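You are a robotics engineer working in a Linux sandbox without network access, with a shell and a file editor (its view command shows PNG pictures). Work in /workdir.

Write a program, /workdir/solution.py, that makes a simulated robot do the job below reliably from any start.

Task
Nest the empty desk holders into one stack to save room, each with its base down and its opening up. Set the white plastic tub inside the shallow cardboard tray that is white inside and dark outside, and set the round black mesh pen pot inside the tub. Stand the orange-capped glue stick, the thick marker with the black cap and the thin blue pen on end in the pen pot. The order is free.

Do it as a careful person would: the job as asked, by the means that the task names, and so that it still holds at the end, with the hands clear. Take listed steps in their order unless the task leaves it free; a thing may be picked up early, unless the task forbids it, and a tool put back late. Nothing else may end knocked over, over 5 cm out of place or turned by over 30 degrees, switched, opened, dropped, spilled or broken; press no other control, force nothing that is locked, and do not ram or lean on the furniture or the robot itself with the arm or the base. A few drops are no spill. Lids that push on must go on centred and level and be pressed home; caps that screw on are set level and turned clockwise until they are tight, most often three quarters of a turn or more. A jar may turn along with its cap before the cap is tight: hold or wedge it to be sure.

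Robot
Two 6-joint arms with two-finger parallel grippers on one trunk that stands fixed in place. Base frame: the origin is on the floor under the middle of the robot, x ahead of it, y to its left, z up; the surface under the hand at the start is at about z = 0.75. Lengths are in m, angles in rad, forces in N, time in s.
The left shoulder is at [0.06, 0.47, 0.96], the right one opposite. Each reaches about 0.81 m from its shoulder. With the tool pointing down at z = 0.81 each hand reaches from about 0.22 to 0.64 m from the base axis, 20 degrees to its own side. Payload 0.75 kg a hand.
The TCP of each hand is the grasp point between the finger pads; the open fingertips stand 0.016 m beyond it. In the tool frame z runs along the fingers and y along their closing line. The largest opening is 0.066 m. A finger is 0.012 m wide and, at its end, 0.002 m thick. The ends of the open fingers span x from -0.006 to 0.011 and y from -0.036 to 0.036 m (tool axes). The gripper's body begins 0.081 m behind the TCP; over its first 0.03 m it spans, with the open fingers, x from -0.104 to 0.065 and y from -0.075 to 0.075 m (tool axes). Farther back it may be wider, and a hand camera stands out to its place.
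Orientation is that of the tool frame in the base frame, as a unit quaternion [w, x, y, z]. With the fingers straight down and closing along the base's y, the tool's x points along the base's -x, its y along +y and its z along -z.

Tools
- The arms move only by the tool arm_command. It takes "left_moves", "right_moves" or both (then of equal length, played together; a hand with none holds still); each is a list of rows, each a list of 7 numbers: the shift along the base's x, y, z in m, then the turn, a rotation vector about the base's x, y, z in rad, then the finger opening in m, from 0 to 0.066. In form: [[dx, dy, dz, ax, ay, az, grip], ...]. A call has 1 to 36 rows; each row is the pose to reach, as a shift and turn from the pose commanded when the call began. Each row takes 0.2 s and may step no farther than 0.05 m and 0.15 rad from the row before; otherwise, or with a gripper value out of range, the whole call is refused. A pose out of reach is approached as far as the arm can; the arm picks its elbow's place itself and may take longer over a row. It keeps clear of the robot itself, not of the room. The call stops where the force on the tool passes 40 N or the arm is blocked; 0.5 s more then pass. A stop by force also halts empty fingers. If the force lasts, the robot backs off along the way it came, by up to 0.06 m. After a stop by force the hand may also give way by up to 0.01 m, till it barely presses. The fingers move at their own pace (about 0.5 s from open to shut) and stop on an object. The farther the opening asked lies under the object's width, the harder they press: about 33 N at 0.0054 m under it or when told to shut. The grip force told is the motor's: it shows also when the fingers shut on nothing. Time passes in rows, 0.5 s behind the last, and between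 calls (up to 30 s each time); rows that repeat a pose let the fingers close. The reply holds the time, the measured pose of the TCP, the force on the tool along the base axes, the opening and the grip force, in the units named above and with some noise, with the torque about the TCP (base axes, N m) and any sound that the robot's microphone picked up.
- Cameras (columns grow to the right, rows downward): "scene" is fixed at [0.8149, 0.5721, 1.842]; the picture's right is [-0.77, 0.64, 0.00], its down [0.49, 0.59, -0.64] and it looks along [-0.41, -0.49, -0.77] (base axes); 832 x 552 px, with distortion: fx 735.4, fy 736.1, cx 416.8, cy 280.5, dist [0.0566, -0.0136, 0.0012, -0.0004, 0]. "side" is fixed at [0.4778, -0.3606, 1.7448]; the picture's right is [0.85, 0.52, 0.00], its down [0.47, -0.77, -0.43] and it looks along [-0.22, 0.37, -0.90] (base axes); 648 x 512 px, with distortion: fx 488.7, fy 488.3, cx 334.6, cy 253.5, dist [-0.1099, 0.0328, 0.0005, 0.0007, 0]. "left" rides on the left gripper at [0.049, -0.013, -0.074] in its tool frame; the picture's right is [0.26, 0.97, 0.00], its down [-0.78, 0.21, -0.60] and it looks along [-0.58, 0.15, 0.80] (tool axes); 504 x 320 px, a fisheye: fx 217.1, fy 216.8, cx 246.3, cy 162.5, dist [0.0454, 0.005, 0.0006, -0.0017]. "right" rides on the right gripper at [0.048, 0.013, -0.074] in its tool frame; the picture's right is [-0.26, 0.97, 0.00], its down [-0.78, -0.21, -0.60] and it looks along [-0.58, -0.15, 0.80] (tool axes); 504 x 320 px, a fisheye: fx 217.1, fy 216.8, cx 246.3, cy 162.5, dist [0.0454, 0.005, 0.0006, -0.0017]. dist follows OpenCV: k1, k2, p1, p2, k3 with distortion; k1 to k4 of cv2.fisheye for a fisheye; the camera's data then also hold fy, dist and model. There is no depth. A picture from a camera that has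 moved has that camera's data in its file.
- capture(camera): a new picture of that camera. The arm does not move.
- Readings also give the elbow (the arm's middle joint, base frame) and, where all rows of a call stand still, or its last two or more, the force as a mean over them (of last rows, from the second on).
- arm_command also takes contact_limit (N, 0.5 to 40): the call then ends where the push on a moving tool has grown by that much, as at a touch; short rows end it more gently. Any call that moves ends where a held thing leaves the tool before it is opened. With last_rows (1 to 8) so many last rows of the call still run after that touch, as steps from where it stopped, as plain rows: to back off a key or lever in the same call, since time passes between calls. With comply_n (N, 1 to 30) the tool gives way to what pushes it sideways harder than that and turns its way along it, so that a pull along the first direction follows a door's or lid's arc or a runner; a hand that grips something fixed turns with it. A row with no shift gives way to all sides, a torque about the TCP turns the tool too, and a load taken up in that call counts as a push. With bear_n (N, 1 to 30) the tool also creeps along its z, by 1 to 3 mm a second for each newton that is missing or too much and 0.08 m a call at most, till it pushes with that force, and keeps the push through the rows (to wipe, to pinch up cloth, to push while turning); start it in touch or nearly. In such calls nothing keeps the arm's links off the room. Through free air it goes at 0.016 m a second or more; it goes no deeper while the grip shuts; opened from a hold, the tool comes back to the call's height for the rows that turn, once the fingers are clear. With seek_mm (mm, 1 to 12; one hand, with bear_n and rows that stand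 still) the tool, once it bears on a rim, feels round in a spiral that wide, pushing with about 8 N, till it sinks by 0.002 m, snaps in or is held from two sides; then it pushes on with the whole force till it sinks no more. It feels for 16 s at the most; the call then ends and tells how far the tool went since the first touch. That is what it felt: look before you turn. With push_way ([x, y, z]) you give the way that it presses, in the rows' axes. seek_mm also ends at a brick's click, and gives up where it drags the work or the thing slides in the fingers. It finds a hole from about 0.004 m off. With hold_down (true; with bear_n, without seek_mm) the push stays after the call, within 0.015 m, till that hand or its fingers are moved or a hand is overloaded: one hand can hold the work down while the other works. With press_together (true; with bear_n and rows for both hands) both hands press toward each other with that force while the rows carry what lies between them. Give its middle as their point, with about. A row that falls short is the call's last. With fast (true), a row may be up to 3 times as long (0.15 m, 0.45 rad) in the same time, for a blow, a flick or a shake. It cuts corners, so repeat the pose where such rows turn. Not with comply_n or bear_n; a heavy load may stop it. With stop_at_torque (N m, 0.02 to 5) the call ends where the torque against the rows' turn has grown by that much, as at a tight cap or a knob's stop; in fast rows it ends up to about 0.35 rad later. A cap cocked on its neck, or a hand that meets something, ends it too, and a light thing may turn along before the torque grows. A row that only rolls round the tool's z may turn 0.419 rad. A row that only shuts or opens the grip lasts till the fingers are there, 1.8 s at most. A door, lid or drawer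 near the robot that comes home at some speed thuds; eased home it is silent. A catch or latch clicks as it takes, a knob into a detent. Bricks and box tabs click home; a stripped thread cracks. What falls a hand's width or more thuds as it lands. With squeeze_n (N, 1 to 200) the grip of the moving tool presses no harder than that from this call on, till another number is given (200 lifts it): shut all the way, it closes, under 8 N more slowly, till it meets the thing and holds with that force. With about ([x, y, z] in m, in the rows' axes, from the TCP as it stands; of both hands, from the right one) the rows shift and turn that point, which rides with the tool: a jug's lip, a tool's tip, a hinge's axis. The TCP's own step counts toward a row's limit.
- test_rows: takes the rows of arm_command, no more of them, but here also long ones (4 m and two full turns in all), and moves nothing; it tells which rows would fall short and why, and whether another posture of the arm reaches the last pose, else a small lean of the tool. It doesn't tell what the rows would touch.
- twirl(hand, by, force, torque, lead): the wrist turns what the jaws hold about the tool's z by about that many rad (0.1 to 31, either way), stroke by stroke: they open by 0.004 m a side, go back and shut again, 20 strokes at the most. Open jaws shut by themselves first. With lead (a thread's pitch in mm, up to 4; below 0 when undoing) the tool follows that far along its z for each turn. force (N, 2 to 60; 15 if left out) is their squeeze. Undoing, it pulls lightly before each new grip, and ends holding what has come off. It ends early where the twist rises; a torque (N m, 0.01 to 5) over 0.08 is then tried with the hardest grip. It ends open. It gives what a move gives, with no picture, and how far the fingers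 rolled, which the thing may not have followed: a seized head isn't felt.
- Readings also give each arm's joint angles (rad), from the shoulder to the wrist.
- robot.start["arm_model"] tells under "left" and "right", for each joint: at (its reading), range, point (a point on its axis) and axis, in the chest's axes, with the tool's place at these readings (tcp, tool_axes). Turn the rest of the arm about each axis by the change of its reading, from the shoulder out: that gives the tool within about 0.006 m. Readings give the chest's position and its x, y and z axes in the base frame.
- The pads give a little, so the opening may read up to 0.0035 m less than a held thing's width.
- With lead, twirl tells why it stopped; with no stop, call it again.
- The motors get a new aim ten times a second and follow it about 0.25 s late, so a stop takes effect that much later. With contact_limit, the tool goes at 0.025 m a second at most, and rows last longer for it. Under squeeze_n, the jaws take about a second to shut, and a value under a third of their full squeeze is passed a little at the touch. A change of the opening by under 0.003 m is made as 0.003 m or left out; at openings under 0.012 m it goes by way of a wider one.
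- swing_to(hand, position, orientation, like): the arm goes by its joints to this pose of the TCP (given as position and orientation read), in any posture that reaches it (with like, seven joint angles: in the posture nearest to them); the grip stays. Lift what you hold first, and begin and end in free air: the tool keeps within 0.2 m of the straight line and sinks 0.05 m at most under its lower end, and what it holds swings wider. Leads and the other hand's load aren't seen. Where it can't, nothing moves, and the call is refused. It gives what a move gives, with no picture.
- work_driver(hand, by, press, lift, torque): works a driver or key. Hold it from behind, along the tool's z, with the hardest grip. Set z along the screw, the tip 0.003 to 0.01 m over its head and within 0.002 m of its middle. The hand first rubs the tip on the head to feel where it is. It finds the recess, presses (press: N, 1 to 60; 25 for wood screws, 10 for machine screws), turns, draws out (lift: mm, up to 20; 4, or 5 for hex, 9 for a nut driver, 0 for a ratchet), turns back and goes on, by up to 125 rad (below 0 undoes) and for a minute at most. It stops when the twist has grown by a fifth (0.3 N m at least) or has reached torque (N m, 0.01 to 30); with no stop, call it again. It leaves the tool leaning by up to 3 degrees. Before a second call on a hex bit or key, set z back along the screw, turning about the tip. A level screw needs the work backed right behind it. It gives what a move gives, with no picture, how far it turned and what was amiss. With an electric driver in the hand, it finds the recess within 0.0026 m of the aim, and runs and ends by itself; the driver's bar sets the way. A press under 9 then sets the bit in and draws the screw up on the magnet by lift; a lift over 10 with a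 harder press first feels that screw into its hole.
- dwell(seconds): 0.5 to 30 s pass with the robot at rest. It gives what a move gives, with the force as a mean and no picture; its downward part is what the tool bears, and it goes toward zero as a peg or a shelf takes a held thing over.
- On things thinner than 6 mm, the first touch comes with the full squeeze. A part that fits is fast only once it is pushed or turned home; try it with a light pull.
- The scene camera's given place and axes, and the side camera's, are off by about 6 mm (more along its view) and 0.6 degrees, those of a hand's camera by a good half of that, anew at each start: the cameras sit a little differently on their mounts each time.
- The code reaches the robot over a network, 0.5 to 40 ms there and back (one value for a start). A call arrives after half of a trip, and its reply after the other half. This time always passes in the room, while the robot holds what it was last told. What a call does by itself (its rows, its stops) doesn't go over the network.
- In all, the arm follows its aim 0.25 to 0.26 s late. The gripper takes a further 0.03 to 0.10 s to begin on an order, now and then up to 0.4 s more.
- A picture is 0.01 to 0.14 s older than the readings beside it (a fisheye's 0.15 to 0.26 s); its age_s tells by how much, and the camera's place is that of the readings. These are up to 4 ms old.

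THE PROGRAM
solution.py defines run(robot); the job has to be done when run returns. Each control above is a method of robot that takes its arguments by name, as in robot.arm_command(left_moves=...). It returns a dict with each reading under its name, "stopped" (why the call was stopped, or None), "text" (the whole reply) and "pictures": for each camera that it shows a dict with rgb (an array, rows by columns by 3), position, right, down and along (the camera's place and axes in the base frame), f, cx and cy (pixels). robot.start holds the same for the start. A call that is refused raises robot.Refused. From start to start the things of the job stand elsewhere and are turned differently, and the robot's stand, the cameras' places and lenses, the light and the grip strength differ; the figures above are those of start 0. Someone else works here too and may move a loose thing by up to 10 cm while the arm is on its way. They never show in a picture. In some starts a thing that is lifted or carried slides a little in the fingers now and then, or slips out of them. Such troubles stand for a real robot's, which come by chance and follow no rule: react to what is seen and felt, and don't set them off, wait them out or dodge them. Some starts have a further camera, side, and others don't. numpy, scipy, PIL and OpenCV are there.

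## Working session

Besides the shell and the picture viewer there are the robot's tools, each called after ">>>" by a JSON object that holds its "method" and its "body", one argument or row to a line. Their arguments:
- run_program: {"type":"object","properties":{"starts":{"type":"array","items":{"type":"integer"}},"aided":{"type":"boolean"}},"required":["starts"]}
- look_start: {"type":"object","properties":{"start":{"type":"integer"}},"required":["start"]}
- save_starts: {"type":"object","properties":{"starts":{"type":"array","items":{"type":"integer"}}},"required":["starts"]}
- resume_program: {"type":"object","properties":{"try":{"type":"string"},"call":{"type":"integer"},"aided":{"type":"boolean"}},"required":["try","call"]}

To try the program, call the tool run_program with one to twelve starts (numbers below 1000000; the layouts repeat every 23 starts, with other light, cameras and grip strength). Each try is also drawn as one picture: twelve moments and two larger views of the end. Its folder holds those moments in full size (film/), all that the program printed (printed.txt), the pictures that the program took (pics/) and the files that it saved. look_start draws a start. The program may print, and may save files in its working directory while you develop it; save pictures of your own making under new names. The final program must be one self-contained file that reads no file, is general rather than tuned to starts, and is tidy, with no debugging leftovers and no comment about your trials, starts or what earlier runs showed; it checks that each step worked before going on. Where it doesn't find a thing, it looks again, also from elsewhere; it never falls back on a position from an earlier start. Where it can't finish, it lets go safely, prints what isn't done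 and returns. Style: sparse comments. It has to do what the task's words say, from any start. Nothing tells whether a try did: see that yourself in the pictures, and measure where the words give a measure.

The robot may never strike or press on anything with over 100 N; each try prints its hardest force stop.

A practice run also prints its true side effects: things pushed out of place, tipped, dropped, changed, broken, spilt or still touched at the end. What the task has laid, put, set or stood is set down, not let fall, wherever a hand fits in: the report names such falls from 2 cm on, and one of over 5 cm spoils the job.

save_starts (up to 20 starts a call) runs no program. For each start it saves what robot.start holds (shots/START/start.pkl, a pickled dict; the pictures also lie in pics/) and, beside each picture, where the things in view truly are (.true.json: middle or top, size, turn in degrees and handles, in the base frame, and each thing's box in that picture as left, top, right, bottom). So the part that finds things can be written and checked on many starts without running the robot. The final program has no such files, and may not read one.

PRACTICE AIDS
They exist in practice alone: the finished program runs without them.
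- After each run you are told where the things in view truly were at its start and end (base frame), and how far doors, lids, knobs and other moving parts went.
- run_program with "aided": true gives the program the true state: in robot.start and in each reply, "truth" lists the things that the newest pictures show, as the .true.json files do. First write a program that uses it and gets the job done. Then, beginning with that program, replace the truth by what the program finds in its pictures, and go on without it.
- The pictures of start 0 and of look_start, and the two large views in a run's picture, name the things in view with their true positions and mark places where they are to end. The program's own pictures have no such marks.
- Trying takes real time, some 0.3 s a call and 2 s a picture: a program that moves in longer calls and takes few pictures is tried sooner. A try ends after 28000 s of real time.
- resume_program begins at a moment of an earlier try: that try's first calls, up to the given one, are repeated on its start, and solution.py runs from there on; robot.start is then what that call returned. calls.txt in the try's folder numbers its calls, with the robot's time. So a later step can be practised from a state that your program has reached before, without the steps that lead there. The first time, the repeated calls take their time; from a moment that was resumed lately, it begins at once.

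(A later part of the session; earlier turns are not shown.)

>>> {"method": "run_program", "body": {
  "starts": [114,115,116,117,118,119,120,121,122,123,124,125],
  "aided": true
}}

```text
start 114: the program ran to its end; ended at 594 s after 279 calls; force stops 0; side effects: none; picture: runs/020_start114/film.png
truly, at the start (base frame, m): white tub middle [0.305, -0.337, 0.8], turned -7.0 degrees; cardboard tray top [0.437, -0.055, 0.751], turned -90.0 degrees; pen pot middle [0.328, 0.156, 0.799], turned 20.0 degrees; white tub top [0.305, -0.337, 0.753], turned -7.0 degrees; glue stick middle [0.519, 0.254, 0.798], turned -129.0 degrees; pen pot top [0.328, 0.156, 0.754], turned 20.0 degrees; marker pen middle [0.547, 0.135, 0.759], turned -180.0 degrees; pen middle [0.343, 0.311, 0.755], turned 154.0 degrees; loose job slip middle [0.286, 0.414, 0.751], its own corners [[0.251, 0.468, 0.75], [0.247, 0.363, 0.75], [0.321, 0.361, 0.75], [0.325, 0.466, 0.75]], 100% lying open; paper scrap middle [0.4, -0.526, 0.752], turned 160.0 degrees; paper scrap middle [0.42, -0.48, 0.752], turned 179.0 degrees; paper scrap middle [0.424, -0.519, 0.753], turned -171.0 degrees; paper scrap middle [0.419, -0.542, 0.751], turned -130.0 degrees; ink pad middle [0.441, 0.454, 0.757], turned -88.0 degrees; rubber stamp middle [0.471, 0.345, 0.789], turned -100.0 degrees; ink pad lid middle [0.515, 0.457, 0.755], turned to 178.0 degrees (shut 0.0, open 178.0)
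truly, at the end (base frame, m): white tub middle [0.389, -0.035, 0.802], turned 0.0 degrees; cardboard tray top [0.437, -0.055, 0.751], turned -90.0 degrees; pen pot middle [0.357, -0.041, 0.804], turned 24.0 degrees; white tub top [0.389, -0.035, 0.754], turned 0.0 degrees; glue stick middle [0.359, -0.053, 0.807], turned 165.0 degrees; pen pot top [0.357, -0.041, 0.759], turned 24.0 degrees; marker pen middle [0.348, -0.023, 0.826], turned 121.0 degrees; pen middle [0.349, -0.037, 0.817], turned -168.0 degrees; paper scrap middle [0.4, -0.526, 0.752], turned 160.0 degrees; paper scrap middle [0.424, -0.519, 0.753], turned -171.0 degrees; paper scrap middle [0.419, -0.542, 0.751], turned -130.0 degrees; paper scrap middle [0.42, -0.48, 0.752], turned 179.0 degrees; loose job slip middle [0.286, 0.414, 0.751], its own corners [[0.251, 0.468, 0.75], [0.247, 0.363, 0.75], [0.321, 0.361, 0.75], [0.325, 0.466, 0.75]], 100% lying open; ink pad middle [0.441, 0.454, 0.757], turned -88.0 degrees; rubber stamp middle [0.471, 0.345, 0.789], turned -100.0 degrees; ink pad lid middle [0.515, 0.457, 0.755], turned to 178.0 degrees (shut 0.0, open 178.0)
truly, parts that move: ink pad lid turns from 0 (shut) to 178 (open) degrees: 178 at the start, 178 to 178 on the way, 178 at the end; stapler arm turns from 0 (shut) to 5 (open) degrees: -0 at the start, -0 to -0 on the way, -0 at the end; staple magazine slides from 0 (shut) to 60 (open) mm: 0 at the start, 0 to 0 on the way, 0 at the end; punch lever turns from 0 (shut) to 17 (open) degrees: -0 at the start, -0 to -0 on the way, -0 at the end; punch pins slides from 0 (shut) to 9 (open) mm: -0 at the start, -0 to -0 on the way, -0 at the end

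start 115: the program ran to its end; ended at 517 s after 244 calls; force stops 0; side effects: none; picture: runs/020_start115/film.png
truly, at the start (base frame, m): white tub middle [0.324, -0.37, 0.8], turned -12.0 degrees; cardboard tray top [0.422, -0.092, 0.751], turned -95.0 degrees; pen pot middle [0.291, 0.262, 0.799], turned -107.0 degrees; white tub top [0.324, -0.37, 0.753], turned -12.0 degrees; glue stick middle [0.397, 0.234, 0.798], turned 26.0 degrees; pen pot top [0.291, 0.262, 0.754], turned -107.0 degrees; marker pen middle [0.56, 0.099, 0.759], turned -18.0 degrees; pen middle [0.383, 0.131, 0.755], turned -55.0 degrees; cardboard tray middle [0.413, -0.089, 0.773], turned -95.0 degrees; rubber stamp middle [0.489, 0.304, 0.789], turned -105.0 degrees; loose job slip middle [0.31, 0.382, 0.751], its own corners [[0.28, 0.439, 0.75], [0.267, 0.335, 0.75], [0.341, 0.326, 0.75], [0.353, 0.43, 0.75]], 100% lying open; ink pad middle [0.468, 0.415, 0.757], turned -93.0 degrees; slip pad middle [0.601, 0.194, 0.754], turned -90.0 degrees; ink pad lid middle [0.543, 0.411, 0.755], turned to 178.0 degrees (shut 0.0, open 178.0); loose order slip middle [0.618, 0.342, 0.75], its own corners [[0.584, 0.397, 0.75], [0.578, 0.292, 0.75], [0.651, 0.287, 0.75], [0.658, 0.392, 0.75]], 100% lying open; eraser middle [0.755, -0.19, 0.756], turned 175.0 degrees
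truly, at the end (base frame, m): white tub middle [0.376, -0.056, 0.802], turned -6.0 degrees; cardboard tray top [0.422, -0.092, 0.751], turned -95.0 degrees; pen pot middle [0.339, -0.056, 0.804], turned -153.0 degrees; white tub top [0.376, -0.056, 0.754], turned -6.0 degrees; glue stick middle [0.343, -0.069, 0.807], turned 31.0 degrees; pen pot top [0.339, -0.056, 0.759], turned -153.0 degrees; marker pen middle [0.34, -0.038, 0.826], turned -94.0 degrees; pen middle [0.343, -0.05, 0.817], turned -166.0 degrees; paper scrap middle [0.344, -0.565, 0.752], turned 155.0 degrees; paper scrap middle [0.368, -0.521, 0.752], turned 174.0 degrees; paper scrap middle [0.368, -0.56, 0.753], turned -176.0 degrees; paper scrap middle [0.362, -0.582, 0.751], turned -135.0 degrees; loose job slip middle [0.31, 0.382, 0.751], its own corners [[0.28, 0.439, 0.75], [0.267, 0.335, 0.75], [0.341, 0.326, 0.75], [0.353, 0.43, 0.75]], 100% lying open; ink pad middle [0.468, 0.415, 0.757], turned -93.0 degrees; stapler arm middle [0.523, -0.671, 0.79], turned to -0.0 degrees (shut 0.0, open 5.0); staple magazine middle [0.524, -0.656, 0.774], slid to 0.0 (shut 0.0, open 0.06)
truly, parts that move: ink pad lid turns from 0 (shut) to 178 (open) degrees: 178 at the start, 178 to 178 on the way, 178 at the end; stapler arm turns from 0 (shut) to 5 (open) degrees: -0 at the start, -0 to -0 on the way, -0 at the end; staple magazine slides from 0 (shut) to 60 (open) mm: 0 at the start, 0 to 0 on the way, 0 at the end; staple carrier turns from 0 (shut) to 10 (open) degrees: -0 at the start, -0 to -0 on the way, -0 at the end; punch lever turns from 0 (shut) to 17 (open) degrees: -0 at the start, -0 to -0 on the way, -0 at the end; punch pins slides from 0 (shut) to 9 (open) mm: -0 at the start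, -0 to -0 on the way, -0 at the end

start 116: the program ran to its end; ended at 574 s after 260 calls; force stops 0; side effects: none; picture: runs/020_start116/film.png
truly, at the start (base frame, m): white tub middle [0.312, -0.397, 0.8], turned -2.0 degrees; cardboard tray top [0.417, -0.127, 0.751], turned -97.0 degrees; pen pot middle [0.285, 0.212, 0.799], turned -111.0 degrees; white tub top [0.312, -0.397, 0.753], turned -2.0 degrees; glue stick middle [0.502, 0.137, 0.798], turned 147.0 degrees; pen pot top [0.285, 0.212, 0.754], turned -111.0 degrees; marker pen middle [0.566, 0.05, 0.759], turned 0.0 degrees; pen middle [0.445, 0.201, 0.755], turned 172.0 degrees; cardboard tray middle [0.409, -0.124, 0.773], turned -97.0 degrees; rubber stamp middle [0.499, 0.265, 0.789], turned -107.0 degrees; loose job slip middle [0.323, 0.344, 0.751], its own corners [[0.294, 0.402, 0.75], [0.278, 0.298, 0.75], [0.351, 0.287, 0.75], [0.367, 0.39, 0.75]], 100% lying open; slip pad middle [0.607, 0.152, 0.754], turned -92.0 degrees; ink pad middle [0.483, 0.377, 0.757], turned -95.0 degrees; ink pad lid middle [0.557, 0.371, 0.755], turned to 178.0 degrees (shut 0.0, open 178.0); loose order slip middle [0.629, 0.292, 0.75], its own corners [[0.597, 0.348, 0.75], [0.586, 0.244, 0.75], [0.66, 0.236, 0.75], [0.671, 0.341, 0.75]], 100% lying open
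truly, at the end (base frame, m): white tub middle [0.373, -0.085, 0.802], turned -6.0 degrees; cardboard tray top [0.417, -0.127, 0.751], turned -97.0 degrees; pen pot middle [0.336, -0.088, 0.804], turned -87.0 degrees; white tub top [0.373, -0.085, 0.754], turned -6.0 degrees; glue stick middle [0.346, -0.108, 0.807], turned 145.0 degrees; pen pot top [0.336, -0.088, 0.759], turned -87.0 degrees; marker pen middle [0.342, -0.078, 0.826], turned -135.0 degrees; pen middle [0.328, -0.114, 0.828], turned -55.0 degrees; paper scrap middle [0.346, -0.56, 0.752], turned 172.0 degrees; paper scrap middle [0.32, -0.603, 0.752], turned 153.0 degrees; paper scrap middle [0.345, -0.599, 0.753], turned -178.0 degrees; paper scrap middle [0.338, -0.621, 0.751], turned -137.0 degrees; loose job slip middle [0.323, 0.344, 0.751], its own corners [[0.294, 0.402, 0.75], [0.278, 0.298, 0.75], [0.351, 0.287, 0.75], [0.367, 0.39, 0.75]], 100% lying open; stapler arm middle [0.495, -0.717, 0.79], turned to -0.0 degrees (shut 0.0, open 5.0); ink pad middle [0.483, 0.377, 0.757], turned -95.0 degrees; staple magazine middle [0.497, -0.701, 0.774], slid to 0.0 (shut 0.0, open 0.06)
truly, parts that move: ink pad lid turns from 0 (shut) to 178 (open) degrees: 178 at the start, 178 to 178 on the way, 178 at the end; stapler arm turns from 0 (shut) to 5 (open) degrees: -0 at the start, -0 to -0 on the way, -0 at the end; staple magazine slides from 0 (shut) to 60 (open) mm: 0 at the start, 0 to 0 on the way, 0 at the end; staple carrier turns from 0 (shut) to 10 (open) degrees: -0 at the start, -0 to -0 on the way, -0 at the end; punch lever turns from 0 (shut) to 17 (open) degrees: -0 at the start, -0 to -0 on the way, -0 at the end; punch pins slides from 0 (shut) to 9 (open) mm: -0 at the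 start, -0 to -0 on the way, -0 at the end
Setback: the pen pot isn't where it was.

start 117: the program ran to its end; ended at 538 s after 257 calls; force stops 0; side effects: none; picture: runs/020_start117/film.png
truly, at the start (base frame, m): white tub middle [0.406, -0.205, 0.8], turned 9.0 degrees; cardboard tray top [0.47, 0.053, 0.751], turned -83.0 degrees; pen pot middle [0.272, 0.239, 0.799], turned -36.0 degrees; white tub top [0.406, -0.205, 0.753], turned 9.0 degrees; glue stick middle [0.496, 0.313, 0.798], turned 89.0 degrees; pen pot top [0.272, 0.239, 0.754], turned -36.0 degrees; marker pen middle [0.534, 0.25, 0.759], turned -154.0 degrees; pen middle [0.403, 0.365, 0.755], turned 27.0 degrees; rubber stamp middle [0.459, 0.455, 0.789], turned -93.0 degrees; loose job slip middle [0.266, 0.506, 0.751], its own corners [[0.225, 0.555, 0.75], [0.234, 0.451, 0.75], [0.307, 0.457, 0.75], [0.299, 0.561, 0.75]], 100% lying open; cardboard tray middle [0.461, 0.055, 0.773], turned -83.0 degrees; ink pad middle [0.416, 0.56, 0.757], turned -81.0 degrees; slip pad middle [0.589, 0.369, 0.754], turned -78.0 degrees; ink pad lid middle [0.49, 0.571, 0.755], turned to 178.0 degrees (shut 0.0, open 178.0); loose order slip middle [0.576, 0.527, 0.75], its own corners [[0.532, 0.574, 0.75], [0.546, 0.47, 0.75], [0.62, 0.48, 0.75], [0.606, 0.584, 0.75]], 100% lying open
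truly, at the end (base frame, m): white tub middle [0.423, 0.019, 0.802], turned 6.0 degrees; cardboard tray top [0.47, 0.053, 0.751], turned -83.0 degrees; pen pot middle [0.388, 0.016, 0.804], turned 14.0 degrees; white tub top [0.423, 0.019, 0.754], turned 6.0 degrees; glue stick middle [0.4, 0.011, 0.807], turned 64.0 degrees; pen pot top [0.388, 0.016, 0.759], turned 14.0 degrees; marker pen middle [0.384, -0.002, 0.825], turned -50.0 degrees; pen middle [0.379, 0.013, 0.818], turned 76.0 degrees; loose job slip middle [0.266, 0.506, 0.751], its own corners [[0.225, 0.555, 0.75], [0.234, 0.451, 0.75], [0.307, 0.457, 0.75], [0.299, 0.561, 0.75]], 100% lying open; ink pad middle [0.416, 0.56, 0.757], turned -81.0 degrees; rubber stamp middle [0.459, 0.455, 0.789], turned -93.0 degrees; ink pad lid middle [0.49, 0.571, 0.755], turned to 178.0 degrees (shut 0.0, open 178.0); paper scrap middle [0.486, -0.416, 0.752], turned 167.0 degrees; paper scrap middle [0.507, -0.429, 0.751], turned -124.0 degrees; paper scrap middle [0.509, -0.406, 0.753], turned -164.0 degrees; paper scrap middle [0.5, -0.368, 0.752], turned -174.0 degrees
truly, parts that move: ink pad lid turns from 0 (shut) to 178 (open) degrees: 178 at the start, 178 to 178 on the way, 178 at the end; staple magazine slides from 0 (shut) to 60 (open) mm: 0 at the start, 0 to 0 on the way, 0 at the end; stapler arm turns from 0 (shut) to 5 (open) degrees: -0 at the start, -0 to -0 on the way, -0 at the end; staple carrier turns from 0 (shut) to 10 (open) degrees: -0 at the start, -0 to -0 on the way, -0 at the end; punch lever turns from 0 (shut) to 17 (open) degrees: -0 at the start, -0 to -0 on the way, -0 at the end; punch pins slides from 0 (shut) to 9 (open) mm: -0 at the start, -0 to -0 on the way, -0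 at the end
Setback: the white tub isn't where it was.

start 118: the program ran to its end; ended at 531 s after 247 calls; force stops 0; side effects: none; picture: runs/020_start118/film.png
truly, at the start (base frame, m): white tub middle [0.357, -0.268, 0.8], turned 176.0 degrees; cardboard tray top [0.459, -0.001, 0.751], turned -90.0 degrees; pen pot middle [0.272, 0.334, 0.799], turned -174.0 degrees; white tub top [0.357, -0.268, 0.753], turned 176.0 degrees; glue stick middle [0.559, 0.173, 0.798], turned 4.0 degrees; pen pot top [0.272, 0.334, 0.754], turned -174.0 degrees; marker pen middle [0.524, 0.274, 0.759], turned 76.0 degrees; pen middle [0.404, 0.325, 0.755], turned -140.0 degrees; cardboard tray middle [0.451, 0.002, 0.773], turned -90.0 degrees; rubber stamp middle [0.497, 0.399, 0.789], turned -100.0 degrees; loose job slip middle [0.313, 0.451, 0.751], its own corners [[0.278, 0.505, 0.75], [0.274, 0.4, 0.75], [0.347, 0.397, 0.75], [0.352, 0.502, 0.75]], 100% lying open; slip pad middle [0.617, 0.298, 0.754], turned -85.0 degrees; ink pad middle [0.468, 0.508, 0.757], turned -88.0 degrees; ink pad lid middle [0.542, 0.51, 0.755], turned to 178.0 degrees (shut 0.0, open 178.0); loose order slip middle [0.623, 0.434, 0.75], its own corners [[0.585, 0.486, 0.75], [0.586, 0.381, 0.75], [0.66, 0.382, 0.75], [0.659, 0.487, 0.75]], 100% lying open
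truly, at the end (base frame, m): white tub middle [0.43, 0.007, 0.802], turned -179.0 degrees; cardboard tray top [0.459, -0.001, 0.751], turned -90.0 degrees; pen pot middle [0.39, 0.01, 0.804], turned 113.0 degrees; white tub top [0.43, 0.007, 0.754], turned -179.0 degrees; glue stick middle [0.402, 0.006, 0.807], turned 1.0 degrees; pen pot top [0.39, 0.01, 0.759], turned 113.0 degrees; marker pen middle [0.38, 0.022, 0.826], turned -118.0 degrees; pen middle [0.4, -0.013, 0.823], turned 6.0 degrees; loose job slip middle [0.313, 0.451, 0.751], its own corners [[0.278, 0.505, 0.75], [0.274, 0.4, 0.75], [0.347, 0.397, 0.75], [0.352, 0.502, 0.75]], 100% lying open; paper scrap middle [0.417, -0.491, 0.752], turned 160.0 degrees; paper scrap middle [0.437, -0.506, 0.751], turned -131.0 degrees; paper scrap middle [0.441, -0.484, 0.753], turned -171.0 degrees; paper scrap middle [0.438, -0.445, 0.752], turned 178.0 degrees; ink pad middle [0.468, 0.508, 0.757], turned -88.0 degrees; rubber stamp middle [0.497, 0.399, 0.789], turned -100.0 degrees; ink pad lid middle [0.542, 0.51, 0.755], turned to 178.0 degrees (shut 0.0, open 178.0)
truly, parts that move: ink pad lid turns from 0 (shut) to 178 (open) degrees: 178 at the start, 178 to 178 on the way, 178 at the end; stapler arm turns from 0 (shut) to 5 (open) degrees: -0 at the start, -0 to -0 on the way, -0 at the end; staple magazine slides from 0 (shut) to 60 (open) mm: 0 at the start, 0 to 0 on the way, 0 at the end; staple carrier turns from 0 (shut) to 10 (open) degrees: -0 at the start, -0 to -0 on the way, -0 at the end; punch lever turns from 0 (shut) to 17 (open) degrees: -0 at the start, -0 to -0 on the way, -0 at the end; punch pins slides from 0 (shut) to 9 (open) mm: -0 at the start, -0 to -0 on the way,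 -0 at the end

start 119: the program ran to its end; ended at 832 s after 363 calls; force stops 0; side effects: none; picture: runs/020_start119/film.png
truly, at the start (base frame, m): white tub middle [0.501, -0.282, 0.8], turned -176.0 degrees; cardboard tray top [0.439, -0.007, 0.751], turned -93.0 degrees; pen pot middle [0.251, 0.3, 0.799], turned -60.0 degrees; white tub top [0.501, -0.282, 0.753], turned -176.0 degrees; glue stick middle [0.392, 0.233, 0.798], turned -90.0 degrees; pen pot top [0.251, 0.3, 0.754], turned -60.0 degrees; marker pen middle [0.586, 0.169, 0.759], turned 163.0 degrees; pen middle [0.422, 0.359, 0.755], turned 78.0 degrees; cardboard tray middle [0.431, -0.003, 0.773], turned -93.0 degrees; rubber stamp middle [0.496, 0.391, 0.789], turned -103.0 degrees; loose job slip middle [0.315, 0.455, 0.751], its own corners [[0.283, 0.511, 0.75], [0.273, 0.406, 0.75], [0.347, 0.4, 0.75], [0.356, 0.504, 0.75]], 100% lying open; slip pad middle [0.611, 0.284, 0.754], turned -88.0 degrees; ink pad middle [0.472, 0.501, 0.757], turned -91.0 degrees; loose order slip middle [0.623, 0.423, 0.75], its own corners [[0.588, 0.477, 0.75], [0.584, 0.372, 0.75], [0.658, 0.369, 0.75], [0.662, 0.474, 0.75]], 100% lying open; ink pad lid middle [0.547, 0.5, 0.755], turned to 178.0 degrees (shut 0.0, open 178.0)
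truly, at the end (base frame, m): white tub middle [0.427, -0.01, 0.802], turned 176.0 degrees; cardboard tray top [0.439, -0.006, 0.751], turned -93.0 degrees; pen pot middle [0.409, -0.01, 0.804], turned 99.0 degrees; white tub top [0.427, -0.01, 0.754], turned 176.0 degrees; glue stick middle [0.428, -0.017, 0.807], turned -133.0 degrees; pen pot top [0.409, -0.01, 0.759], turned 99.0 degrees; marker pen middle [0.398, -0.005, 0.826], turned -93.0 degrees; pen middle [0.419, 0.017, 0.829], turned -83.0 degrees; paper scrap middle [0.373, -0.491, 0.752], turned 157.0 degrees; loose job slip middle [0.315, 0.455, 0.751], its own corners [[0.283, 0.511, 0.75], [0.273, 0.406, 0.75], [0.347, 0.4, 0.75], [0.356, 0.504, 0.75]], 100% lying open; paper scrap middle [0.391, -0.507, 0.751], turned -133.0 degrees; paper scrap middle [0.397, -0.485, 0.753], turned -174.0 degrees; paper scrap middle [0.396, -0.446, 0.752], turned 176.0 degrees; ink pad middle [0.472, 0.501, 0.757], turned -91.0 degrees; rubber stamp middle [0.496, 0.391, 0.789], turned -103.0 degrees; stapler arm middle [0.554, -0.593, 0.79], turned to -0.0 degrees (shut 0.0, open 5.0)
truly, parts that move: ink pad lid turns from 0 (shut) to 178 (open) degrees: 178 at the start, 178 to 178 on the way, 178 at the end; stapler arm turns from 0 (shut) to 5 (open) degrees: -0 at the start, -0 to -0 on the way, -0 at the end; staple magazine slides from 0 (shut) to 60 (open) mm: 0 at the start, 0 to 0 on the way, 0 at the end; staple carrier turns from 0 (shut) to 10 (open) degrees: -0 at the start, -0 to -0 on the way, -0 at the end; punch lever turns from 0 (shut) to 17 (open) degrees: -0 at the start, -0 to -0 on the way, -0 at the end; punch pins slides from 0 (shut) to 9 (open) mm: -0 at the start, -0 to -0 on the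 way, -0 at the end
Setback: the white tub isn't where it was.
Setback: the glue stick slipped out of the fingers.
Setback: the fingers missed the glue stick.
Setback: the pen pot isn't where it was.
Setback: the pen pot slipped out of the fingers.
Setback: the glue stick isn't where it was.

start 120: the program ran to its end; ended at 567 s after 267 calls; force stops 0; side effects: none; picture: runs/020_start120/film.png
truly, at the start (base frame, m): white tub middle [0.486, -0.205, 0.8], turned -174.0 degrees; cardboard tray top [0.496, -0.003, 0.751], turned -84.0 degrees; pen pot middle [0.223, 0.237, 0.799], turned -62.0 degrees; white tub top [0.486, -0.205, 0.753], turned -174.0 degrees; glue stick middle [0.339, 0.153, 0.798], turned -70.0 degrees; pen pot top [0.223, 0.237, 0.754], turned -62.0 degrees; marker pen middle [0.609, 0.216, 0.759], turned -170.0 degrees; pen middle [0.353, 0.278, 0.755], turned 116.0 degrees; rubber stamp middle [0.49, 0.398, 0.789], turned -94.0 degrees; ink pad middle [0.449, 0.503, 0.757], turned -82.0 degrees; slip pad middle [0.62, 0.311, 0.754], turned -79.0 degrees; cardboard tray middle [0.487, -0.002, 0.773], turned -84.0 degrees; loose job slip middle [0.297, 0.464, 0.751], its own corners [[0.257, 0.514, 0.75], [0.264, 0.409, 0.75], [0.337, 0.414, 0.75], [0.33, 0.519, 0.75]], 100% lying open; ink pad lid middle [0.522, 0.514, 0.755], turned to 178.0 degrees (shut 0.0, open 178.0); loose order slip middle [0.607, 0.48, 0.75], its own corners [[0.564, 0.528, 0.75], [0.576, 0.424, 0.75], [0.65, 0.433, 0.75], [0.637, 0.537, 0.75]], 100% lying open
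truly, at the end (base frame, m): white tub middle [0.449, -0.004, 0.802], turned -174.0 degrees; cardboard tray top [0.496, -0.003, 0.751], turned -84.0 degrees; pen pot middle [0.412, -0.006, 0.804], turned -26.0 degrees; white tub top [0.449, -0.004, 0.754], turned -174.0 degrees; glue stick middle [0.42, -0.014, 0.807], turned -84.0 degrees; pen pot top [0.412, -0.006, 0.759], turned -26.0 degrees; marker pen middle [0.398, 0.007, 0.826], turned -81.0 degrees; pen middle [0.431, 0.015, 0.829], turned 48.0 degrees; loose job slip middle [0.297, 0.464, 0.751], its own corners [[0.257, 0.514, 0.75], [0.264, 0.409, 0.75], [0.337, 0.414, 0.75], [0.33, 0.519, 0.75]], 100% lying open; ink pad middle [0.449, 0.503, 0.757], turned -82.0 degrees; rubber stamp middle [0.49, 0.398, 0.789], turned -94.0 degrees; paper scrap middle [0.504, -0.461, 0.752], turned 166.0 degrees; paper scrap middle [0.525, -0.475, 0.751], turned -124.0 degrees; ink pad lid middle [0.522, 0.514, 0.755], turned to 178.0 degrees (shut 0.0, open 178.0); paper scrap middle [0.527, -0.452, 0.753], turned -165.0 degrees; paper scrap middle [0.519, -0.413, 0.752], turned -175.0 degrees
truly, parts that move: ink pad lid turns from 0 (shut) to 178 (open) degrees: 178 at the start, 178 to 178 on the way, 178 at the end; stapler arm turns from 0 (shut) to 5 (open) degrees: -0 at the start, -0 to -0 on the way, -0 at the end; staple magazine slides from 0 (shut) to 60 (open) mm: 0 at the start, 0 to 0 on the way, 0 at the end; punch lever turns from 0 (shut) to 17 (open) degrees: -0 at the start, -0 to -0 on the way, -0 at the end; punch pins slides from 0 (shut) to 9 (open) mm: -0 at the start, -0 to -0 on the way, -0 at the end
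Setback: the blue pen slipped out of the fingers.

start 121: the program ran to its end; ended at 685 s after 319 calls; force stops 3, the hardest at 48 N; side effects: none; picture: runs/020_start121/film.png
truly, at the start (base frame, m): white tub middle [0.462, -0.169, 0.8], turned -177.0 degrees; cardboard tray top [0.48, 0.033, 0.751], turned -87.0 degrees; pen pot middle [0.281, 0.237, 0.799], turned -124.0 degrees; white tub top [0.462, -0.169, 0.753], turned -177.0 degrees; glue stick middle [0.515, 0.273, 0.798], turned 84.0 degrees; pen pot top [0.281, 0.237, 0.754], turned -124.0 degrees; marker pen middle [0.53, 0.214, 0.759], turned 21.0 degrees; pen middle [0.392, 0.377, 0.755], turned -5.0 degrees; rubber stamp middle [0.493, 0.434, 0.789], turned -97.0 degrees; paper scrap middle [0.489, -0.46, 0.751], turned -127.0 degrees; paper scrap middle [0.469, -0.446, 0.752], turned 163.0 degrees; third printed page middle [0.367, -0.845, 0.75], its own corners [[0.466, -0.662, 0.75], [0.25, -0.673, 0.75], [0.268, -1.028, 0.754], [0.483, -1.018, 0.752]], 100% lying open; second printed page middle [0.369, -0.847, 0.751], its own corners [[0.47, -0.665, 0.75], [0.254, -0.673, 0.75], [0.268, -1.029, 0.754], [0.484, -1.021, 0.752]], 100% lying open; paper scrap middle [0.492, -0.437, 0.753], turned -168.0 degrees; ink pad middle [0.456, 0.541, 0.757], turned -85.0 degrees; first printed page middle [0.368, -0.848, 0.751], its own corners [[0.468, -0.666, 0.751], [0.253, -0.675, 0.751], [0.268, -1.03, 0.755], [0.484, -1.021, 0.753]], 100% lying open
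truly, at the end (base frame, m): white tub middle [0.436, 0.01, 0.802], turned -178.0 degrees; cardboard tray top [0.48, 0.034, 0.751], turned -87.0 degrees; pen pot middle [0.397, 0.012, 0.804], turned -80.0 degrees; white tub top [0.436, 0.01, 0.754], turned -178.0 degrees; glue stick middle [0.406, 0.0, 0.807], turned 49.0 degrees; pen pot top [0.397, 0.012, 0.759], turned -80.0 degrees; marker pen middle [0.38, 0.019, 0.826], turned -38.0 degrees; pen middle [0.393, 0.01, 0.818], turned 58.0 degrees; loose job slip middle [0.304, 0.488, 0.751], its own corners [[0.266, 0.539, 0.75], [0.268, 0.434, 0.75], [0.342, 0.436, 0.75], [0.34, 0.541, 0.75]], 100% lying open; ink pad middle [0.456, 0.541, 0.757], turned -85.0 degrees; rubber stamp middle [0.493, 0.434, 0.789], turned -97.0 degrees; paper scrap middle [0.469, -0.446, 0.752], turned 163.0 degrees; paper scrap middle [0.489, -0.46, 0.751], turned -127.0 degrees; paper scrap middle [0.492, -0.437, 0.753], turned -168.0 degrees; ink pad lid middle [0.53, 0.548, 0.755], turned to 178.0 degrees (shut 0.0, open 178.0); paper scrap middle [0.486, -0.399, 0.752], turned -178.0 degrees
truly, parts that move: stapler arm turns from 0 (shut) to 5 (open) degrees: -0 at the start, -0 to -0 on the way, -0 at the end; ink pad lid turns from 0 (shut) to 178 (open) degrees: 178 at the start, 178 to 178 on the way, 178 at the end; staple magazine slides from 0 (shut) to 60 (open) mm: 0 at the start, 0 to 0 on the way, 0 at the end; punch lever turns from 0 (shut) to 17 (open) degrees: -0 at the start, -0 to -0 on the way, -0 at the end; punch pins slides from 0 (shut) to 9 (open) mm: -0 at the start, -0 to -0 on the way, -0 at the end
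Setback: the pen pot slipped out of the fingers.
Setback: the left arm was stopped.
Setback: the left arm was stopped.
Setback: the left arm was stopped.

start 122: the program ran to its end; ended at 628 s after 284 calls; force stops 0; side effects: none; picture: runs/020_start122/film.png
truly, at the start (base frame, m): white tub middle [0.392, -0.231, 0.8], turned 179.0 degrees; cardboard tray top [0.426, -0.031, 0.751], turned -91.0 degrees; pen pot middle [0.355, 0.249, 0.799], turned -8.0 degrees; white tub top [0.392, -0.231, 0.753], turned 179.0 degrees; glue stick middle [0.485, 0.279, 0.798], turned -54.0 degrees; pen pot top [0.355, 0.249, 0.754], turned -8.0 degrees; marker pen middle [0.574, 0.131, 0.759], turned -7.0 degrees; pen middle [0.432, 0.259, 0.755], turned -91.0 degrees; cardboard tray middle [0.418, -0.028, 0.773], turned -91.0 degrees; rubber stamp middle [0.469, 0.368, 0.789], turned -101.0 degrees; loose job slip middle [0.285, 0.422, 0.751], its own corners [[0.251, 0.476, 0.75], [0.245, 0.371, 0.75], [0.319, 0.367, 0.75], [0.325, 0.472, 0.75]], 100% lying open; slip pad middle [0.587, 0.266, 0.754], turned -86.0 degrees; ink pad middle [0.441, 0.478, 0.757], turned -89.0 degrees; ink pad lid middle [0.515, 0.479, 0.755], turned to 178.0 degrees (shut 0.0, open 178.0); loose order slip middle [0.594, 0.401, 0.75], its own corners [[0.558, 0.453, 0.75], [0.557, 0.348, 0.75], [0.631, 0.348, 0.75], [0.632, 0.453, 0.75]], 100% lying open; paper scrap middle [0.399, -0.476, 0.752], turned 178.0 degrees
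truly, at the end (base frame, m): white tub middle [0.397, -0.026, 0.802], turned 178.0 degrees; cardboard tray top [0.426, -0.031, 0.751], turned -91.0 degrees; pen pot middle [0.356, -0.024, 0.804], turned -47.0 degrees; white tub top [0.397, -0.026, 0.754], turned 178.0 degrees; glue stick middle [0.359, -0.035, 0.807], turned -95.0 degrees; pen pot top [0.356, -0.024, 0.759], turned -47.0 degrees; marker pen middle [0.342, -0.01, 0.826], turned -81.0 degrees; pen middle [0.348, -0.02, 0.818], turned 33.0 degrees; paper scrap middle [0.378, -0.521, 0.752], turned 159.0 degrees; paper scrap middle [0.402, -0.515, 0.753], turned -172.0 degrees; paper scrap middle [0.397, -0.537, 0.751], turned -131.0 degrees; paper scrap middle [0.399, -0.476, 0.752], turned 178.0 degrees; loose job slip middle [0.285, 0.422, 0.751], its own corners [[0.251, 0.476, 0.75], [0.245, 0.371, 0.75], [0.319, 0.367, 0.75], [0.325, 0.472, 0.75]], 100% lying open; ink pad middle [0.441, 0.478, 0.757], turned -89.0 degrees; rubber stamp middle [0.469, 0.368, 0.789], turned -101.0 degrees; ink pad lid middle [0.515, 0.479, 0.755], turned to 178.0 degrees (shut 0.0, open 178.0)
truly, parts that move: ink pad lid turns from 0 (shut) to 178 (open) degrees: 178 at the start, 178 to 178 on the way, 178 at the end; stapler arm turns from 0 (shut) to 5 (open) degrees: -0 at the start, -0 to -0 on the way, -0 at the end; punch lever turns from 0 (shut) to 17 (open) degrees: -0 at the start, -0 to -0 on the way, -0 at the end; punch pins slides from 0 (shut) to 9 (open) mm: -0 at the start, -0 to -0 on the way, -0 at the end
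Setback: the blue pen isn't where it was.
Setback: the blue pen slipped out of the fingers.
Setback: the blue pen is out of reach.
Setback: the blue pen is out of reach.
Setback: the blue pen is out of reach.
Setback: the blue pen is out of reach.
Setback: the blue pen is out of reach.
Setback: the blue pen is out of reach.
Setback: the blue pen is out of reach.
Setback: the blue pen is out of reach.
Setback: the blue pen is out of reach.
Not done: the blue pen isn't seen in the pen pot.

start 123: the program ran to its end; ended at 583 s after 275 calls; force stops 0; side effects: none; picture: runs/020_start123/film.png
truly, at the start (base frame, m): white tub middle [0.388, -0.231, 0.8], turned 178.0 degrees; cardboard tray top [0.425, -0.032, 0.751], turned -92.0 degrees; pen pot middle [0.305, 0.272, 0.799], turned -58.0 degrees; white tub top [0.388, -0.231, 0.753], turned 178.0 degrees; glue stick middle [0.52, 0.259, 0.798], turned 81.0 degrees; pen pot top [0.305, 0.272, 0.754], turned -58.0 degrees; marker pen middle [0.52, 0.146, 0.759], turned 19.0 degrees; pen middle [0.424, 0.321, 0.755], turned 94.0 degrees; cardboard tray middle [0.417, -0.029, 0.773], turned -92.0 degrees; rubber stamp middle [0.475, 0.366, 0.789], turned -102.0 degrees; slip pad middle [0.591, 0.262, 0.754], turned -87.0 degrees; loose job slip middle [0.293, 0.462, 0.751], its own corners [[0.26, 0.517, 0.75], [0.253, 0.413, 0.75], [0.327, 0.407, 0.75], [0.334, 0.512, 0.75]], 100% lying open; ink pad middle [0.449, 0.476, 0.757], turned -90.0 degrees; ink pad lid middle [0.523, 0.476, 0.755], turned to 178.0 degrees (shut 0.0, open 178.0)
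truly, at the end (base frame, m): white tub middle [0.399, -0.027, 0.802], turned 177.0 degrees; cardboard tray top [0.425, -0.032, 0.751], turned -92.0 degrees; pen pot middle [0.362, -0.029, 0.804], turned -108.0 degrees; white tub top [0.399, -0.027, 0.754], turned 177.0 degrees; glue stick middle [0.371, -0.042, 0.807], turned 40.0 degrees; pen pot top [0.362, -0.029, 0.759], turned -108.0 degrees; marker pen middle [0.353, -0.019, 0.826], turned -116.0 degrees; pen middle [0.385, -0.034, 0.826], turned -68.0 degrees; loose job slip middle [0.293, 0.462, 0.751], its own corners [[0.26, 0.517, 0.75], [0.253, 0.413, 0.75], [0.327, 0.407, 0.75], [0.334, 0.512, 0.75]], 100% lying open; paper scrap middle [0.37, -0.482, 0.752], turned 158.0 degrees; paper scrap middle [0.389, -0.499, 0.751], turned -132.0 degrees; paper scrap middle [0.394, -0.476, 0.753], turned -173.0 degrees; paper scrap middle [0.392, -0.437, 0.752], turned 177.0 degrees; ink pad middle [0.449, 0.476, 0.757], turned -90.0 degrees; rubber stamp middle [0.475, 0.366, 0.789], turned -102.0 degrees; stapler arm middle [0.553, -0.581, 0.79], turned to -0.0 degrees (shut 0.0, open 5.0)
truly, parts that move: ink pad lid turns from 0 (shut) to 178 (open) degrees: 178 at the start, 178 to 178 on the way, 178 at the end; stapler arm turns from 0 (shut) to 5 (open) degrees: -0 at the start, -0 to -0 on the way, -0 at the end; staple magazine slides from 0 (shut) to 60 (open) mm: 0 at the start, 0 to 0 on the way, 0 at the end; staple carrier turns from 0 (shut) to 10 (open) degrees: -0 at the start, -0 to -0 on the way, -0 at the end; punch lever turns from 0 (shut) to 17 (open) degrees: -0 at the start, -0 to -0 on the way, -0 at the end; punch pins slides from 0 (shut) to 9 (open) mm: -0 at the start, -0 to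 -0 on the way, -0 at the end

start 124: the program ran to its end; ended at 524 s after 245 calls; force stops 0; side effects: none; picture: runs/020_start124/film.png
truly, at the start (base frame, m): white tub middle [0.42, -0.197, 0.8], turned 178.0 degrees; cardboard tray top [0.456, 0.002, 0.751], turned -92.0 degrees; pen pot middle [0.243, 0.333, 0.799], turned 82.0 degrees; white tub top [0.42, -0.197, 0.753], turned 178.0 degrees; glue stick middle [0.361, 0.303, 0.798], turned -109.0 degrees; pen pot top [0.243, 0.333, 0.754], turned 82.0 degrees; marker pen middle [0.593, 0.188, 0.759], turned -22.0 degrees; pen middle [0.441, 0.276, 0.755], turned 104.0 degrees; cardboard tray middle [0.448, 0.005, 0.773], turned -92.0 degrees; rubber stamp middle [0.503, 0.401, 0.789], turned -102.0 degrees; ink pad middle [0.477, 0.511, 0.757], turned -90.0 degrees; loose job slip middle [0.321, 0.504, 0.751], its own corners [[0.288, 0.559, 0.75], [0.281, 0.454, 0.75], [0.355, 0.45, 0.75], [0.362, 0.554, 0.75]], 100% lying open; ink pad lid middle [0.551, 0.511, 0.755], turned to 178.0 degrees (shut 0.0, open 178.0); slip pad middle [0.62, 0.297, 0.754], turned -87.0 degrees; loose order slip middle [0.631, 0.48, 0.75], its own corners [[0.594, 0.533, 0.75], [0.593, 0.428, 0.75], [0.667, 0.427, 0.75], [0.668, 0.532, 0.75]], 100% lying open
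truly, at the end (base frame, m): white tub middle [0.429, 0.004, 0.802], turned 177.0 degrees; cardboard tray top [0.456, 0.003, 0.751], turned -92.0 degrees; pen pot middle [0.39, 0.009, 0.804], turned 141.0 degrees; white tub top [0.429, 0.004, 0.754], turned 177.0 degrees; glue stick middle [0.389, -0.003, 0.807], turned -123.0 degrees; pen pot top [0.39, 0.009, 0.759], turned 141.0 degrees; marker pen middle [0.398, 0.027, 0.826], turned -119.0 degrees; pen middle [0.37, -0.005, 0.822], turned -71.0 degrees; loose job slip middle [0.321, 0.504, 0.751], its own corners [[0.288, 0.559, 0.75], [0.281, 0.454, 0.75], [0.355, 0.45, 0.75], [0.362, 0.554, 0.75]], 100% lying open; paper scrap middle [0.404, -0.44, 0.752], turned 158.0 degrees; paper scrap middle [0.423, -0.456, 0.751], turned -132.0 degrees; paper scrap middle [0.428, -0.433, 0.753], turned -173.0 degrees; paper scrap middle [0.426, -0.394, 0.752], turned 177.0 degrees; ink pad middle [0.477, 0.511, 0.757], turned -90.0 degrees; rubber stamp middle [0.503, 0.401, 0.789], turned -102.0 degrees; stapler arm middle [0.588, -0.537, 0.79], turned to -0.0 degrees (shut 0.0, open 5.0)
truly, parts that move: ink pad lid turns from 0 (shut) to 178 (open) degrees: 178 at the start, 178 to 178 on the way, 178 at the end; stapler arm turns from 0 (shut) to 5 (open) degrees: -0 at the start, -0 to -0 on the way, -0 at the end; staple carrier turns from 0 (shut) to 10 (open) degrees: -0 at the start, -0 to -0 on the way, -0 at the end; staple magazine slides from 0 (shut) to 60 (open) mm: 0 at the start, 0 to 0 on the way, 0 at the end; punch lever turns from 0 (shut) to 17 (open) degrees: -0 at the start, -0 to -0 on the way, -0 at the end; punch pins slides from 0 (shut) to 9 (open) mm: -0 at the start, -0 to -0 on the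 way, -0 at the end

start 125: the program ran to its end; ended at 691 s after 316 calls; force stops 0; side effects: none; picture: runs/020_start125/film.png
truly, at the start (base frame, m): white tub middle [0.409, -0.273, 0.8], turned 172.0 degrees; cardboard tray top [0.421, 0.007, 0.751], turned 89.0 degrees; pen pot middle [0.311, 0.297, 0.799], turned -100.0 degrees; white tub top [0.409, -0.273, 0.753], turned 172.0 degrees; glue stick middle [0.388, 0.257, 0.798], turned 73.0 degrees; pen pot top [0.311, 0.297, 0.754], turned -100.0 degrees; marker pen middle [0.479, 0.18, 0.759], turned 177.0 degrees; pen middle [0.51, 0.27, 0.755], turned -63.0 degrees; rubber stamp middle [0.483, 0.385, 0.789], turned -101.0 degrees; cardboard tray middle [0.43, 0.004, 0.773], turned 89.0 degrees; ink pad middle [0.455, 0.494, 0.757], turned -89.0 degrees; loose job slip middle [0.299, 0.44, 0.751], its own corners [[0.265, 0.494, 0.75], [0.26, 0.39, 0.75], [0.334, 0.386, 0.75], [0.339, 0.491, 0.75]], 100% lying open; slip pad middle [0.602, 0.283, 0.754], turned -86.0 degrees; ink pad lid middle [0.529, 0.496, 0.755], turned to 178.0 degrees (shut 0.0, open 178.0); loose order slip middle [0.609, 0.421, 0.75], its own corners [[0.572, 0.473, 0.75], [0.572, 0.369, 0.75], [0.646, 0.369, 0.75], [0.646, 0.474, 0.75]], 100% lying open
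truly, at the end (base frame, m): white tub middle [0.413, 0.01, 0.802], turned 179.0 degrees; cardboard tray top [0.421, 0.007, 0.751], turned 89.0 degrees; pen pot middle [0.374, 0.008, 0.804], turned 148.0 degrees; white tub top [0.413, 0.01, 0.754], turned 179.0 degrees; glue stick middle [0.384, 0.004, 0.807], turned 47.0 degrees; pen pot top [0.374, 0.008, 0.759], turned 148.0 degrees; marker pen middle [0.363, -0.004, 0.822], turned -61.0 degrees; pen middle [0.366, 0.012, 0.818], turned 35.0 degrees; loose job slip middle [0.3, 0.442, 0.751], its own corners [[0.266, 0.496, 0.75], [0.26, 0.391, 0.75], [0.334, 0.387, 0.75], [0.339, 0.492, 0.75]], 100% lying open; paper scrap middle [0.398, -0.502, 0.752], turned 159.0 degrees; paper scrap middle [0.417, -0.518, 0.751], turned -131.0 degrees; paper scrap middle [0.422, -0.495, 0.753], turned -172.0 degrees; paper scrap middle [0.419, -0.457, 0.752], turned 178.0 degrees; ink pad middle [0.455, 0.494, 0.757], turned -89.0 degrees; rubber stamp middle [0.483, 0.385, 0.789], turned -101.0 degrees; ink pad lid middle [0.529, 0.496, 0.755], turned to 178.0 degrees (shut 0.0, open 178.0)
truly, parts that move: ink pad lid turns from 0 (shut) to 178 (open) degrees: 178 at the start, 178 to 178 on the way, 178 at the end; stapler arm turns from 0 (shut) to 5 (open) degrees: -0 at the start, -0 to -0 on the way, -0 at the end; staple magazine slides from 0 (shut) to 60 (open) mm: 0 at the start, 0 to 0 on the way, 0 at the end; staple carrier turns from 0 (shut) to 10 (open) degrees: -0 at the start, -0 to -0 on the way, -0 at the end; punch lever turns from 0 (shut) to 17 (open) degrees: -0 at the start, -0 to -0 on the way, -0 at the end; punch pins slides from 0 (shut) to 9 (open) mm: -0 at the start, -0 to -0 on the way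, -0 at the end
Setback: the pen pot slipped out of the fingers.
Setback: the pen pot slipped out of the fingers.
```

```bash
cd /workdir; ls runs/020_start121; n=$(grep -m1 "slipped" runs/020_start121/dbg.txt | awk '{print $1}'); awk -v n=$n '$1>=n-12 && $1<=n+75' runs/020_start121/dbg.txt | grep -v "go r\|tray\|white tub\|@.*stamp" | tail -n +5 | cut -c1-170
```

```text
calls.txt
dbg.txt
film
film.png
log.pkl
pics
printed.txt
snaps.pkl
solution.py
 71    best_grasp 1.2 [296 276 838] h-74 t0 camlow 
 72    slide l [296 276 876] h-74 t0 camlow e[-1  0  3] 0.5d w45.9 
 73    track True pen pot @[280 240 800] lean 0 sup 0.54/0.74 err [-1  3  1] tilt 0 
 73    best_grasp 1.1 [295 277 838] h-126 t0 camhi 
 74    slide l [295 277 868] h-126 t0 camhi e[ 1  0 -2] 0.1d w45.9 
 76    advance l [295 277 838] h-126 t0 camhi e[-1  0  1] 0.2d w45.9 lag[2, 1] 
 78    slide l [294 277 879] h-124 t1 camhi e[-1  3 -1] 0.3d w2.4 
 80     STOP stopped in row 5 (left hand): the held thing left the tool; the commanded pose is now the measured one
 81     TROUBLE go the pen pot slipped out of the fingers
 81   find pen pot
 83    go l [ 281  257 1041] h147 t0 camhi e[ 3  1 -1] 0.2d w66.0 
 85    go l [ 177  158 1003] h44 t30 camlow e[-3 -5  1] 0.3d w66.0 
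 87    go l [ 158  290 1003] h-16 t30 camlow e[2 2 1] 0.6d w66.0 
 89    go l [ 297  374 1003] h-91 t30 camlow e[-4  0 -4] 0.7d w66.0 
 90    seek True pen pot @[273 261 798] lean 0 sup 2.82/4.00 err [-1  3 -1] tilt 0 
 90   find pen pot @[273 261 798] lean 0 sup 2.82/4.00 err [-1  3 -1] tilt 0 
 90   fetch === pen pot
 90    best_grasp 0.8 [288 297 837] h-16 t0 camlow 
 91    go l [287 297 897] h-16 t0 camlow e[ 1  1 -2] 0.9d w45.9 
 92    track True pen pot @[272 262 799] lean 0 sup 0.56/0.79 err [-2  4  0] tilt 0 
 92    best_grasp 1.0 [287 298 838] h-64 t0 camlow 
 93    slide l [287 299 876] h-64 t0 camlow e[0 0 1] 0.3d w45.9 
 94    track True pen pot @[272 262 799] lean 0 sup 0.59/0.74 err [-2  4  0] tilt 0 
 94    best_grasp 0.9 [287 299 838] h-108 t0 camlow 
 95    slide l [287 299 868] h-108 t0 camlow e[0 0 1] 0.2d w45.9 
 97    advance l [287 299 838] h-108 t0 camlow e[ 1  1 -1] 0.4d w45.9 lag[3, -1] 
 99    slide l [288 299 877] h100 t0 camhi e[-1  0 -1] 0.2d w2.0 
101    go l [379  50 970] h122 t0 camhi e[ 1 -1  0] 0.3d w2.0 
103    inspect True pen pot @[395  13 931] lean 3 sup 0.61/0.99 err [4 1 0] tilt 1 hold [  1 -39  40] [0.05, 0.03, -1.0] 
104    slide l [386  52 957] h170 t3 camhi e[-1  0  0] 0.1d w2.0 
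106    inspect True pen pot @[398  17 915] lean 2 sup 0.75/1.18 err [ 3  1 -1] tilt 4 hold [  1 -38  41] [0.04, 0.01, -1.0] 
107    slide l [384  52 955] h-168 t2 camhi e[ 0  0 -3] 0.5d w2.0 
112    advance l [384  52 853] h-168 t2 camhi e[ 0  0 -2] 0.2d w2.0 lag[1, 0, -2, 1, -2] 
115    advance l [384  52 821] h-168 t2 camhi e[ 0 -2 21] 0.5d w2.0 TOUCH lag[0, 3] 
117    inspect True pen pot @[400  14 805] lean 2 sup 0.97/1.25 err [3 1 1] tilt 0 hold [  0 -39  37] [0.07, 0.03, -1.0] 
119    review ===
121     go l [ 340   54 1030] h-23 t15 camlow e[ 1 -1 -1] 0.2d w66.0 
123     go l [ 399  146 1003] h-83 t30 camlow e[-3  1 -1] 0.5d w66.0 
125     go l [218   4 962] h7 t45 camlow e[2 0 3] 0.3d w66.0 
127     go l [266 137 962] h-38 t45 camlow e[  1  -1 -12] 0.8d w66.0 
128     track True pen pot @[399  16 804] lean 1 sup 3.01/3.71 err [2 3 0] tilt 0 
128   fetch === glue stick
128    best_grasp 4.8 [515 277 845] h-24 t25 camlow 
128    best_grasp None 
129    go l [515 277 905] h-24 t25 camlow e[-1 -3  5] 0.6d w56.1 
130    track True glue stick @[515 276 799] lean 0 sup 0.72/1.00 err [0 3 1] tilt 0 
130    best_grasp 4.9 [515 276 845] h-23 t24 camlow 
131    slide l [515 276 883] h-23 t24 camlow e[2 2 1] 0.2d w56.1 
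132    track True glue stick @[515 277 799] lean 1 sup 0.82/1.00 err [0 4 1] tilt 0 
132    best_grasp 4.9 [515 277 845] h-24 t24 camlow 
133    slide l [515 277 875] h-24 t24 camlow e[0 0 1] 0.4d w56.1 
135    advance l [515 277 845] h-24 t24 camlow e[ 0  0 -1] 0.3d w56.1 lag[0, -1] 
137    slide l [515 277 884] h-24 t24 camlow e[0 0 1] 0.2d w23.5 
139    go l [406   9 979] h-53 t24 camlow e[ 2  1 -3] 0.4d w23.5 
143     track True pen pot @[399  14 804] lean 0 sup 1.88/2.36 err [2 1 0] tilt 0 
143    inspect True glue stick @[408  10 930] lean 1 sup 1.28/2.08 err [2 3 0] tilt 0 hold [18  0 42] [-0.41, 0.01, -0.91] 
144    slide l [403   6 964] h-53 t24 camlow e[ 1 -2  1] 0.4d w23.5 
148     track True pen pot @[399  15 804] lean 1 sup 1.95/2.36 err [2 2 0] tilt 0 
148    inspect True glue stick @[404   4 919] lean 1 sup 1.26/2.00 err [2 4 0] tilt 1 hold [18 -1 42] [-0.4, 0.0, -0.91] 
149    slide l [404   6 962] h-53 t24 camlow e[-1 -1  0] 0.2d w23.5 
155    advance l [404   6 861] h-53 t24 camlow e[ 0 -2  1] 0.2d w23.1 lag[4, 3, 1, 2, 2, 1] 
```

```bash
cd /workdir; grep -B12 -A4 "STOP.*force\|STOP.*block" runs/020_start121/dbg.txt | grep -v "tray\|white tub" | cut -c1-190
```

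```text
244     track True glue stick @[406   3 810] lean 1 sup 2.18/3.11 err [0 3 3] tilt 0 
244     track True marker @[383  18 829] lean 3 sup 1.44/2.75 err [ 3 -1  3] tilt 90 
244   fetch === blue pen
244    best_grasp 2.2 [344 381 773] h14 t30 camlow 
245    go l [343 371 832] h14 t30 camlow e[1 0 2] 0.5d w32.0 
246    track True blue pen @[392 381 755] lean 90 sup 0.74/1.00 err [0 4 0] tilt 0 
246    best_grasp 2.4 [344 383 773] h13 t30 camlow 
247    slide l [343 376 810] h13 t30 camlow e[ 0  1 -2] 0.5d w32.0 
248    track True blue pen @[392 381 755] lean 90 sup 0.77/1.00 err [0 4 0] tilt 0 
248    best_grasp 2.3 [344 383 773] h13 t30 camlow 
249    slide l [343 377 802] h13 t30 camlow e[-1  0 -2] 0.3d w32.0 
251    advance l [344 381 781] h13 t30 camlow e[-1 -1 -1] 0.2d w32.0 lag[0, -1] 
253     STOP stopped in row 11 (left hand): the force on the tool passed its limit at 48 N (the readings are from after the stop); the commanded pose is now the me
253     TROUBLE advance the left arm was stopped
253   fetch === blue pen
253    best_grasp 2.2 [344 383 773] h13 t30 camlow 
254    go l [343 372 832] h13 t30 camlow e[ 1 -1 -2] 0.3d w32.0 
255    track True blue pen @[391 380 755] lean 90 sup 0.75/1.00 err [-1  3  0] tilt 0 
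255    best_grasp 2.3 [343 382 773] h13 t30 camlow 
256    slide l [342 375 810] h13 t30 camlow e[1 1 1] 0.2d w32.0 
257    track True blue pen @[392 382 755] lean 90 sup 0.74/1.00 err [0 5 0] tilt 0 
257    best_grasp 2.4 [344 383 773] h13 t30 camlow 
258    slide l [343 378 802] h13 t30 camlow e[-2 -1 -1] 0.4d w32.0 
260    advance l [344 381 781] h13 t30 camlow e[-1  1 -1] 0.5d w32.0 lag[-1, -1] 
262     STOP stopped in row 11 (left hand): the force on the tool passed its limit at 46 N (the readings are from after the stop); the commanded pose is now the me
262     TROUBLE advance the left arm was stopped
262   fetch === blue pen
262    best_grasp 2.2 [344 383 773] h13 t30 camlow 
263    go l [343 372 832] h13 t30 camlow e[-2  1 -1] 0.2d w32.0 
264    track True blue pen @[391 381 755] lean 90 sup 0.75/1.00 err [-1  4  0] tilt 0 
264    best_grasp 2.3 [343 382 773] h13 t30 camlow 
265    slide l [343 375 810] h13 t30 camlow e[1 0 0] 0.2d w32.0 
266    track True blue pen @[392 381 755] lean 90 sup 0.74/1.00 err [0 4 0] tilt 0 
266    best_grasp 2.3 [344 383 773] h13 t30 camlow 
267    slide l [343 377 802] h13 t30 camlow e[-1  0 -2] 0.5d w32.0 
269    advance l [344 381 781] h13 t30 camlow e[ 0  0 -2] 0.4d w32.0 lag[-1, -2] 
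271     STOP stopped in row 11 (left hand): the force on the tool passed its limit at 40 N (the readings are from after the stop); the commanded pose is now the me
271     TROUBLE advance the left arm was stopped
271   fetch === blue pen
271    best_grasp 2.2 [344 383 773] h13 t30 camlow 
272    go l [343 372 832] h13 t30 camlow e[ 0 -1  0] 0.7d w32.0 
```

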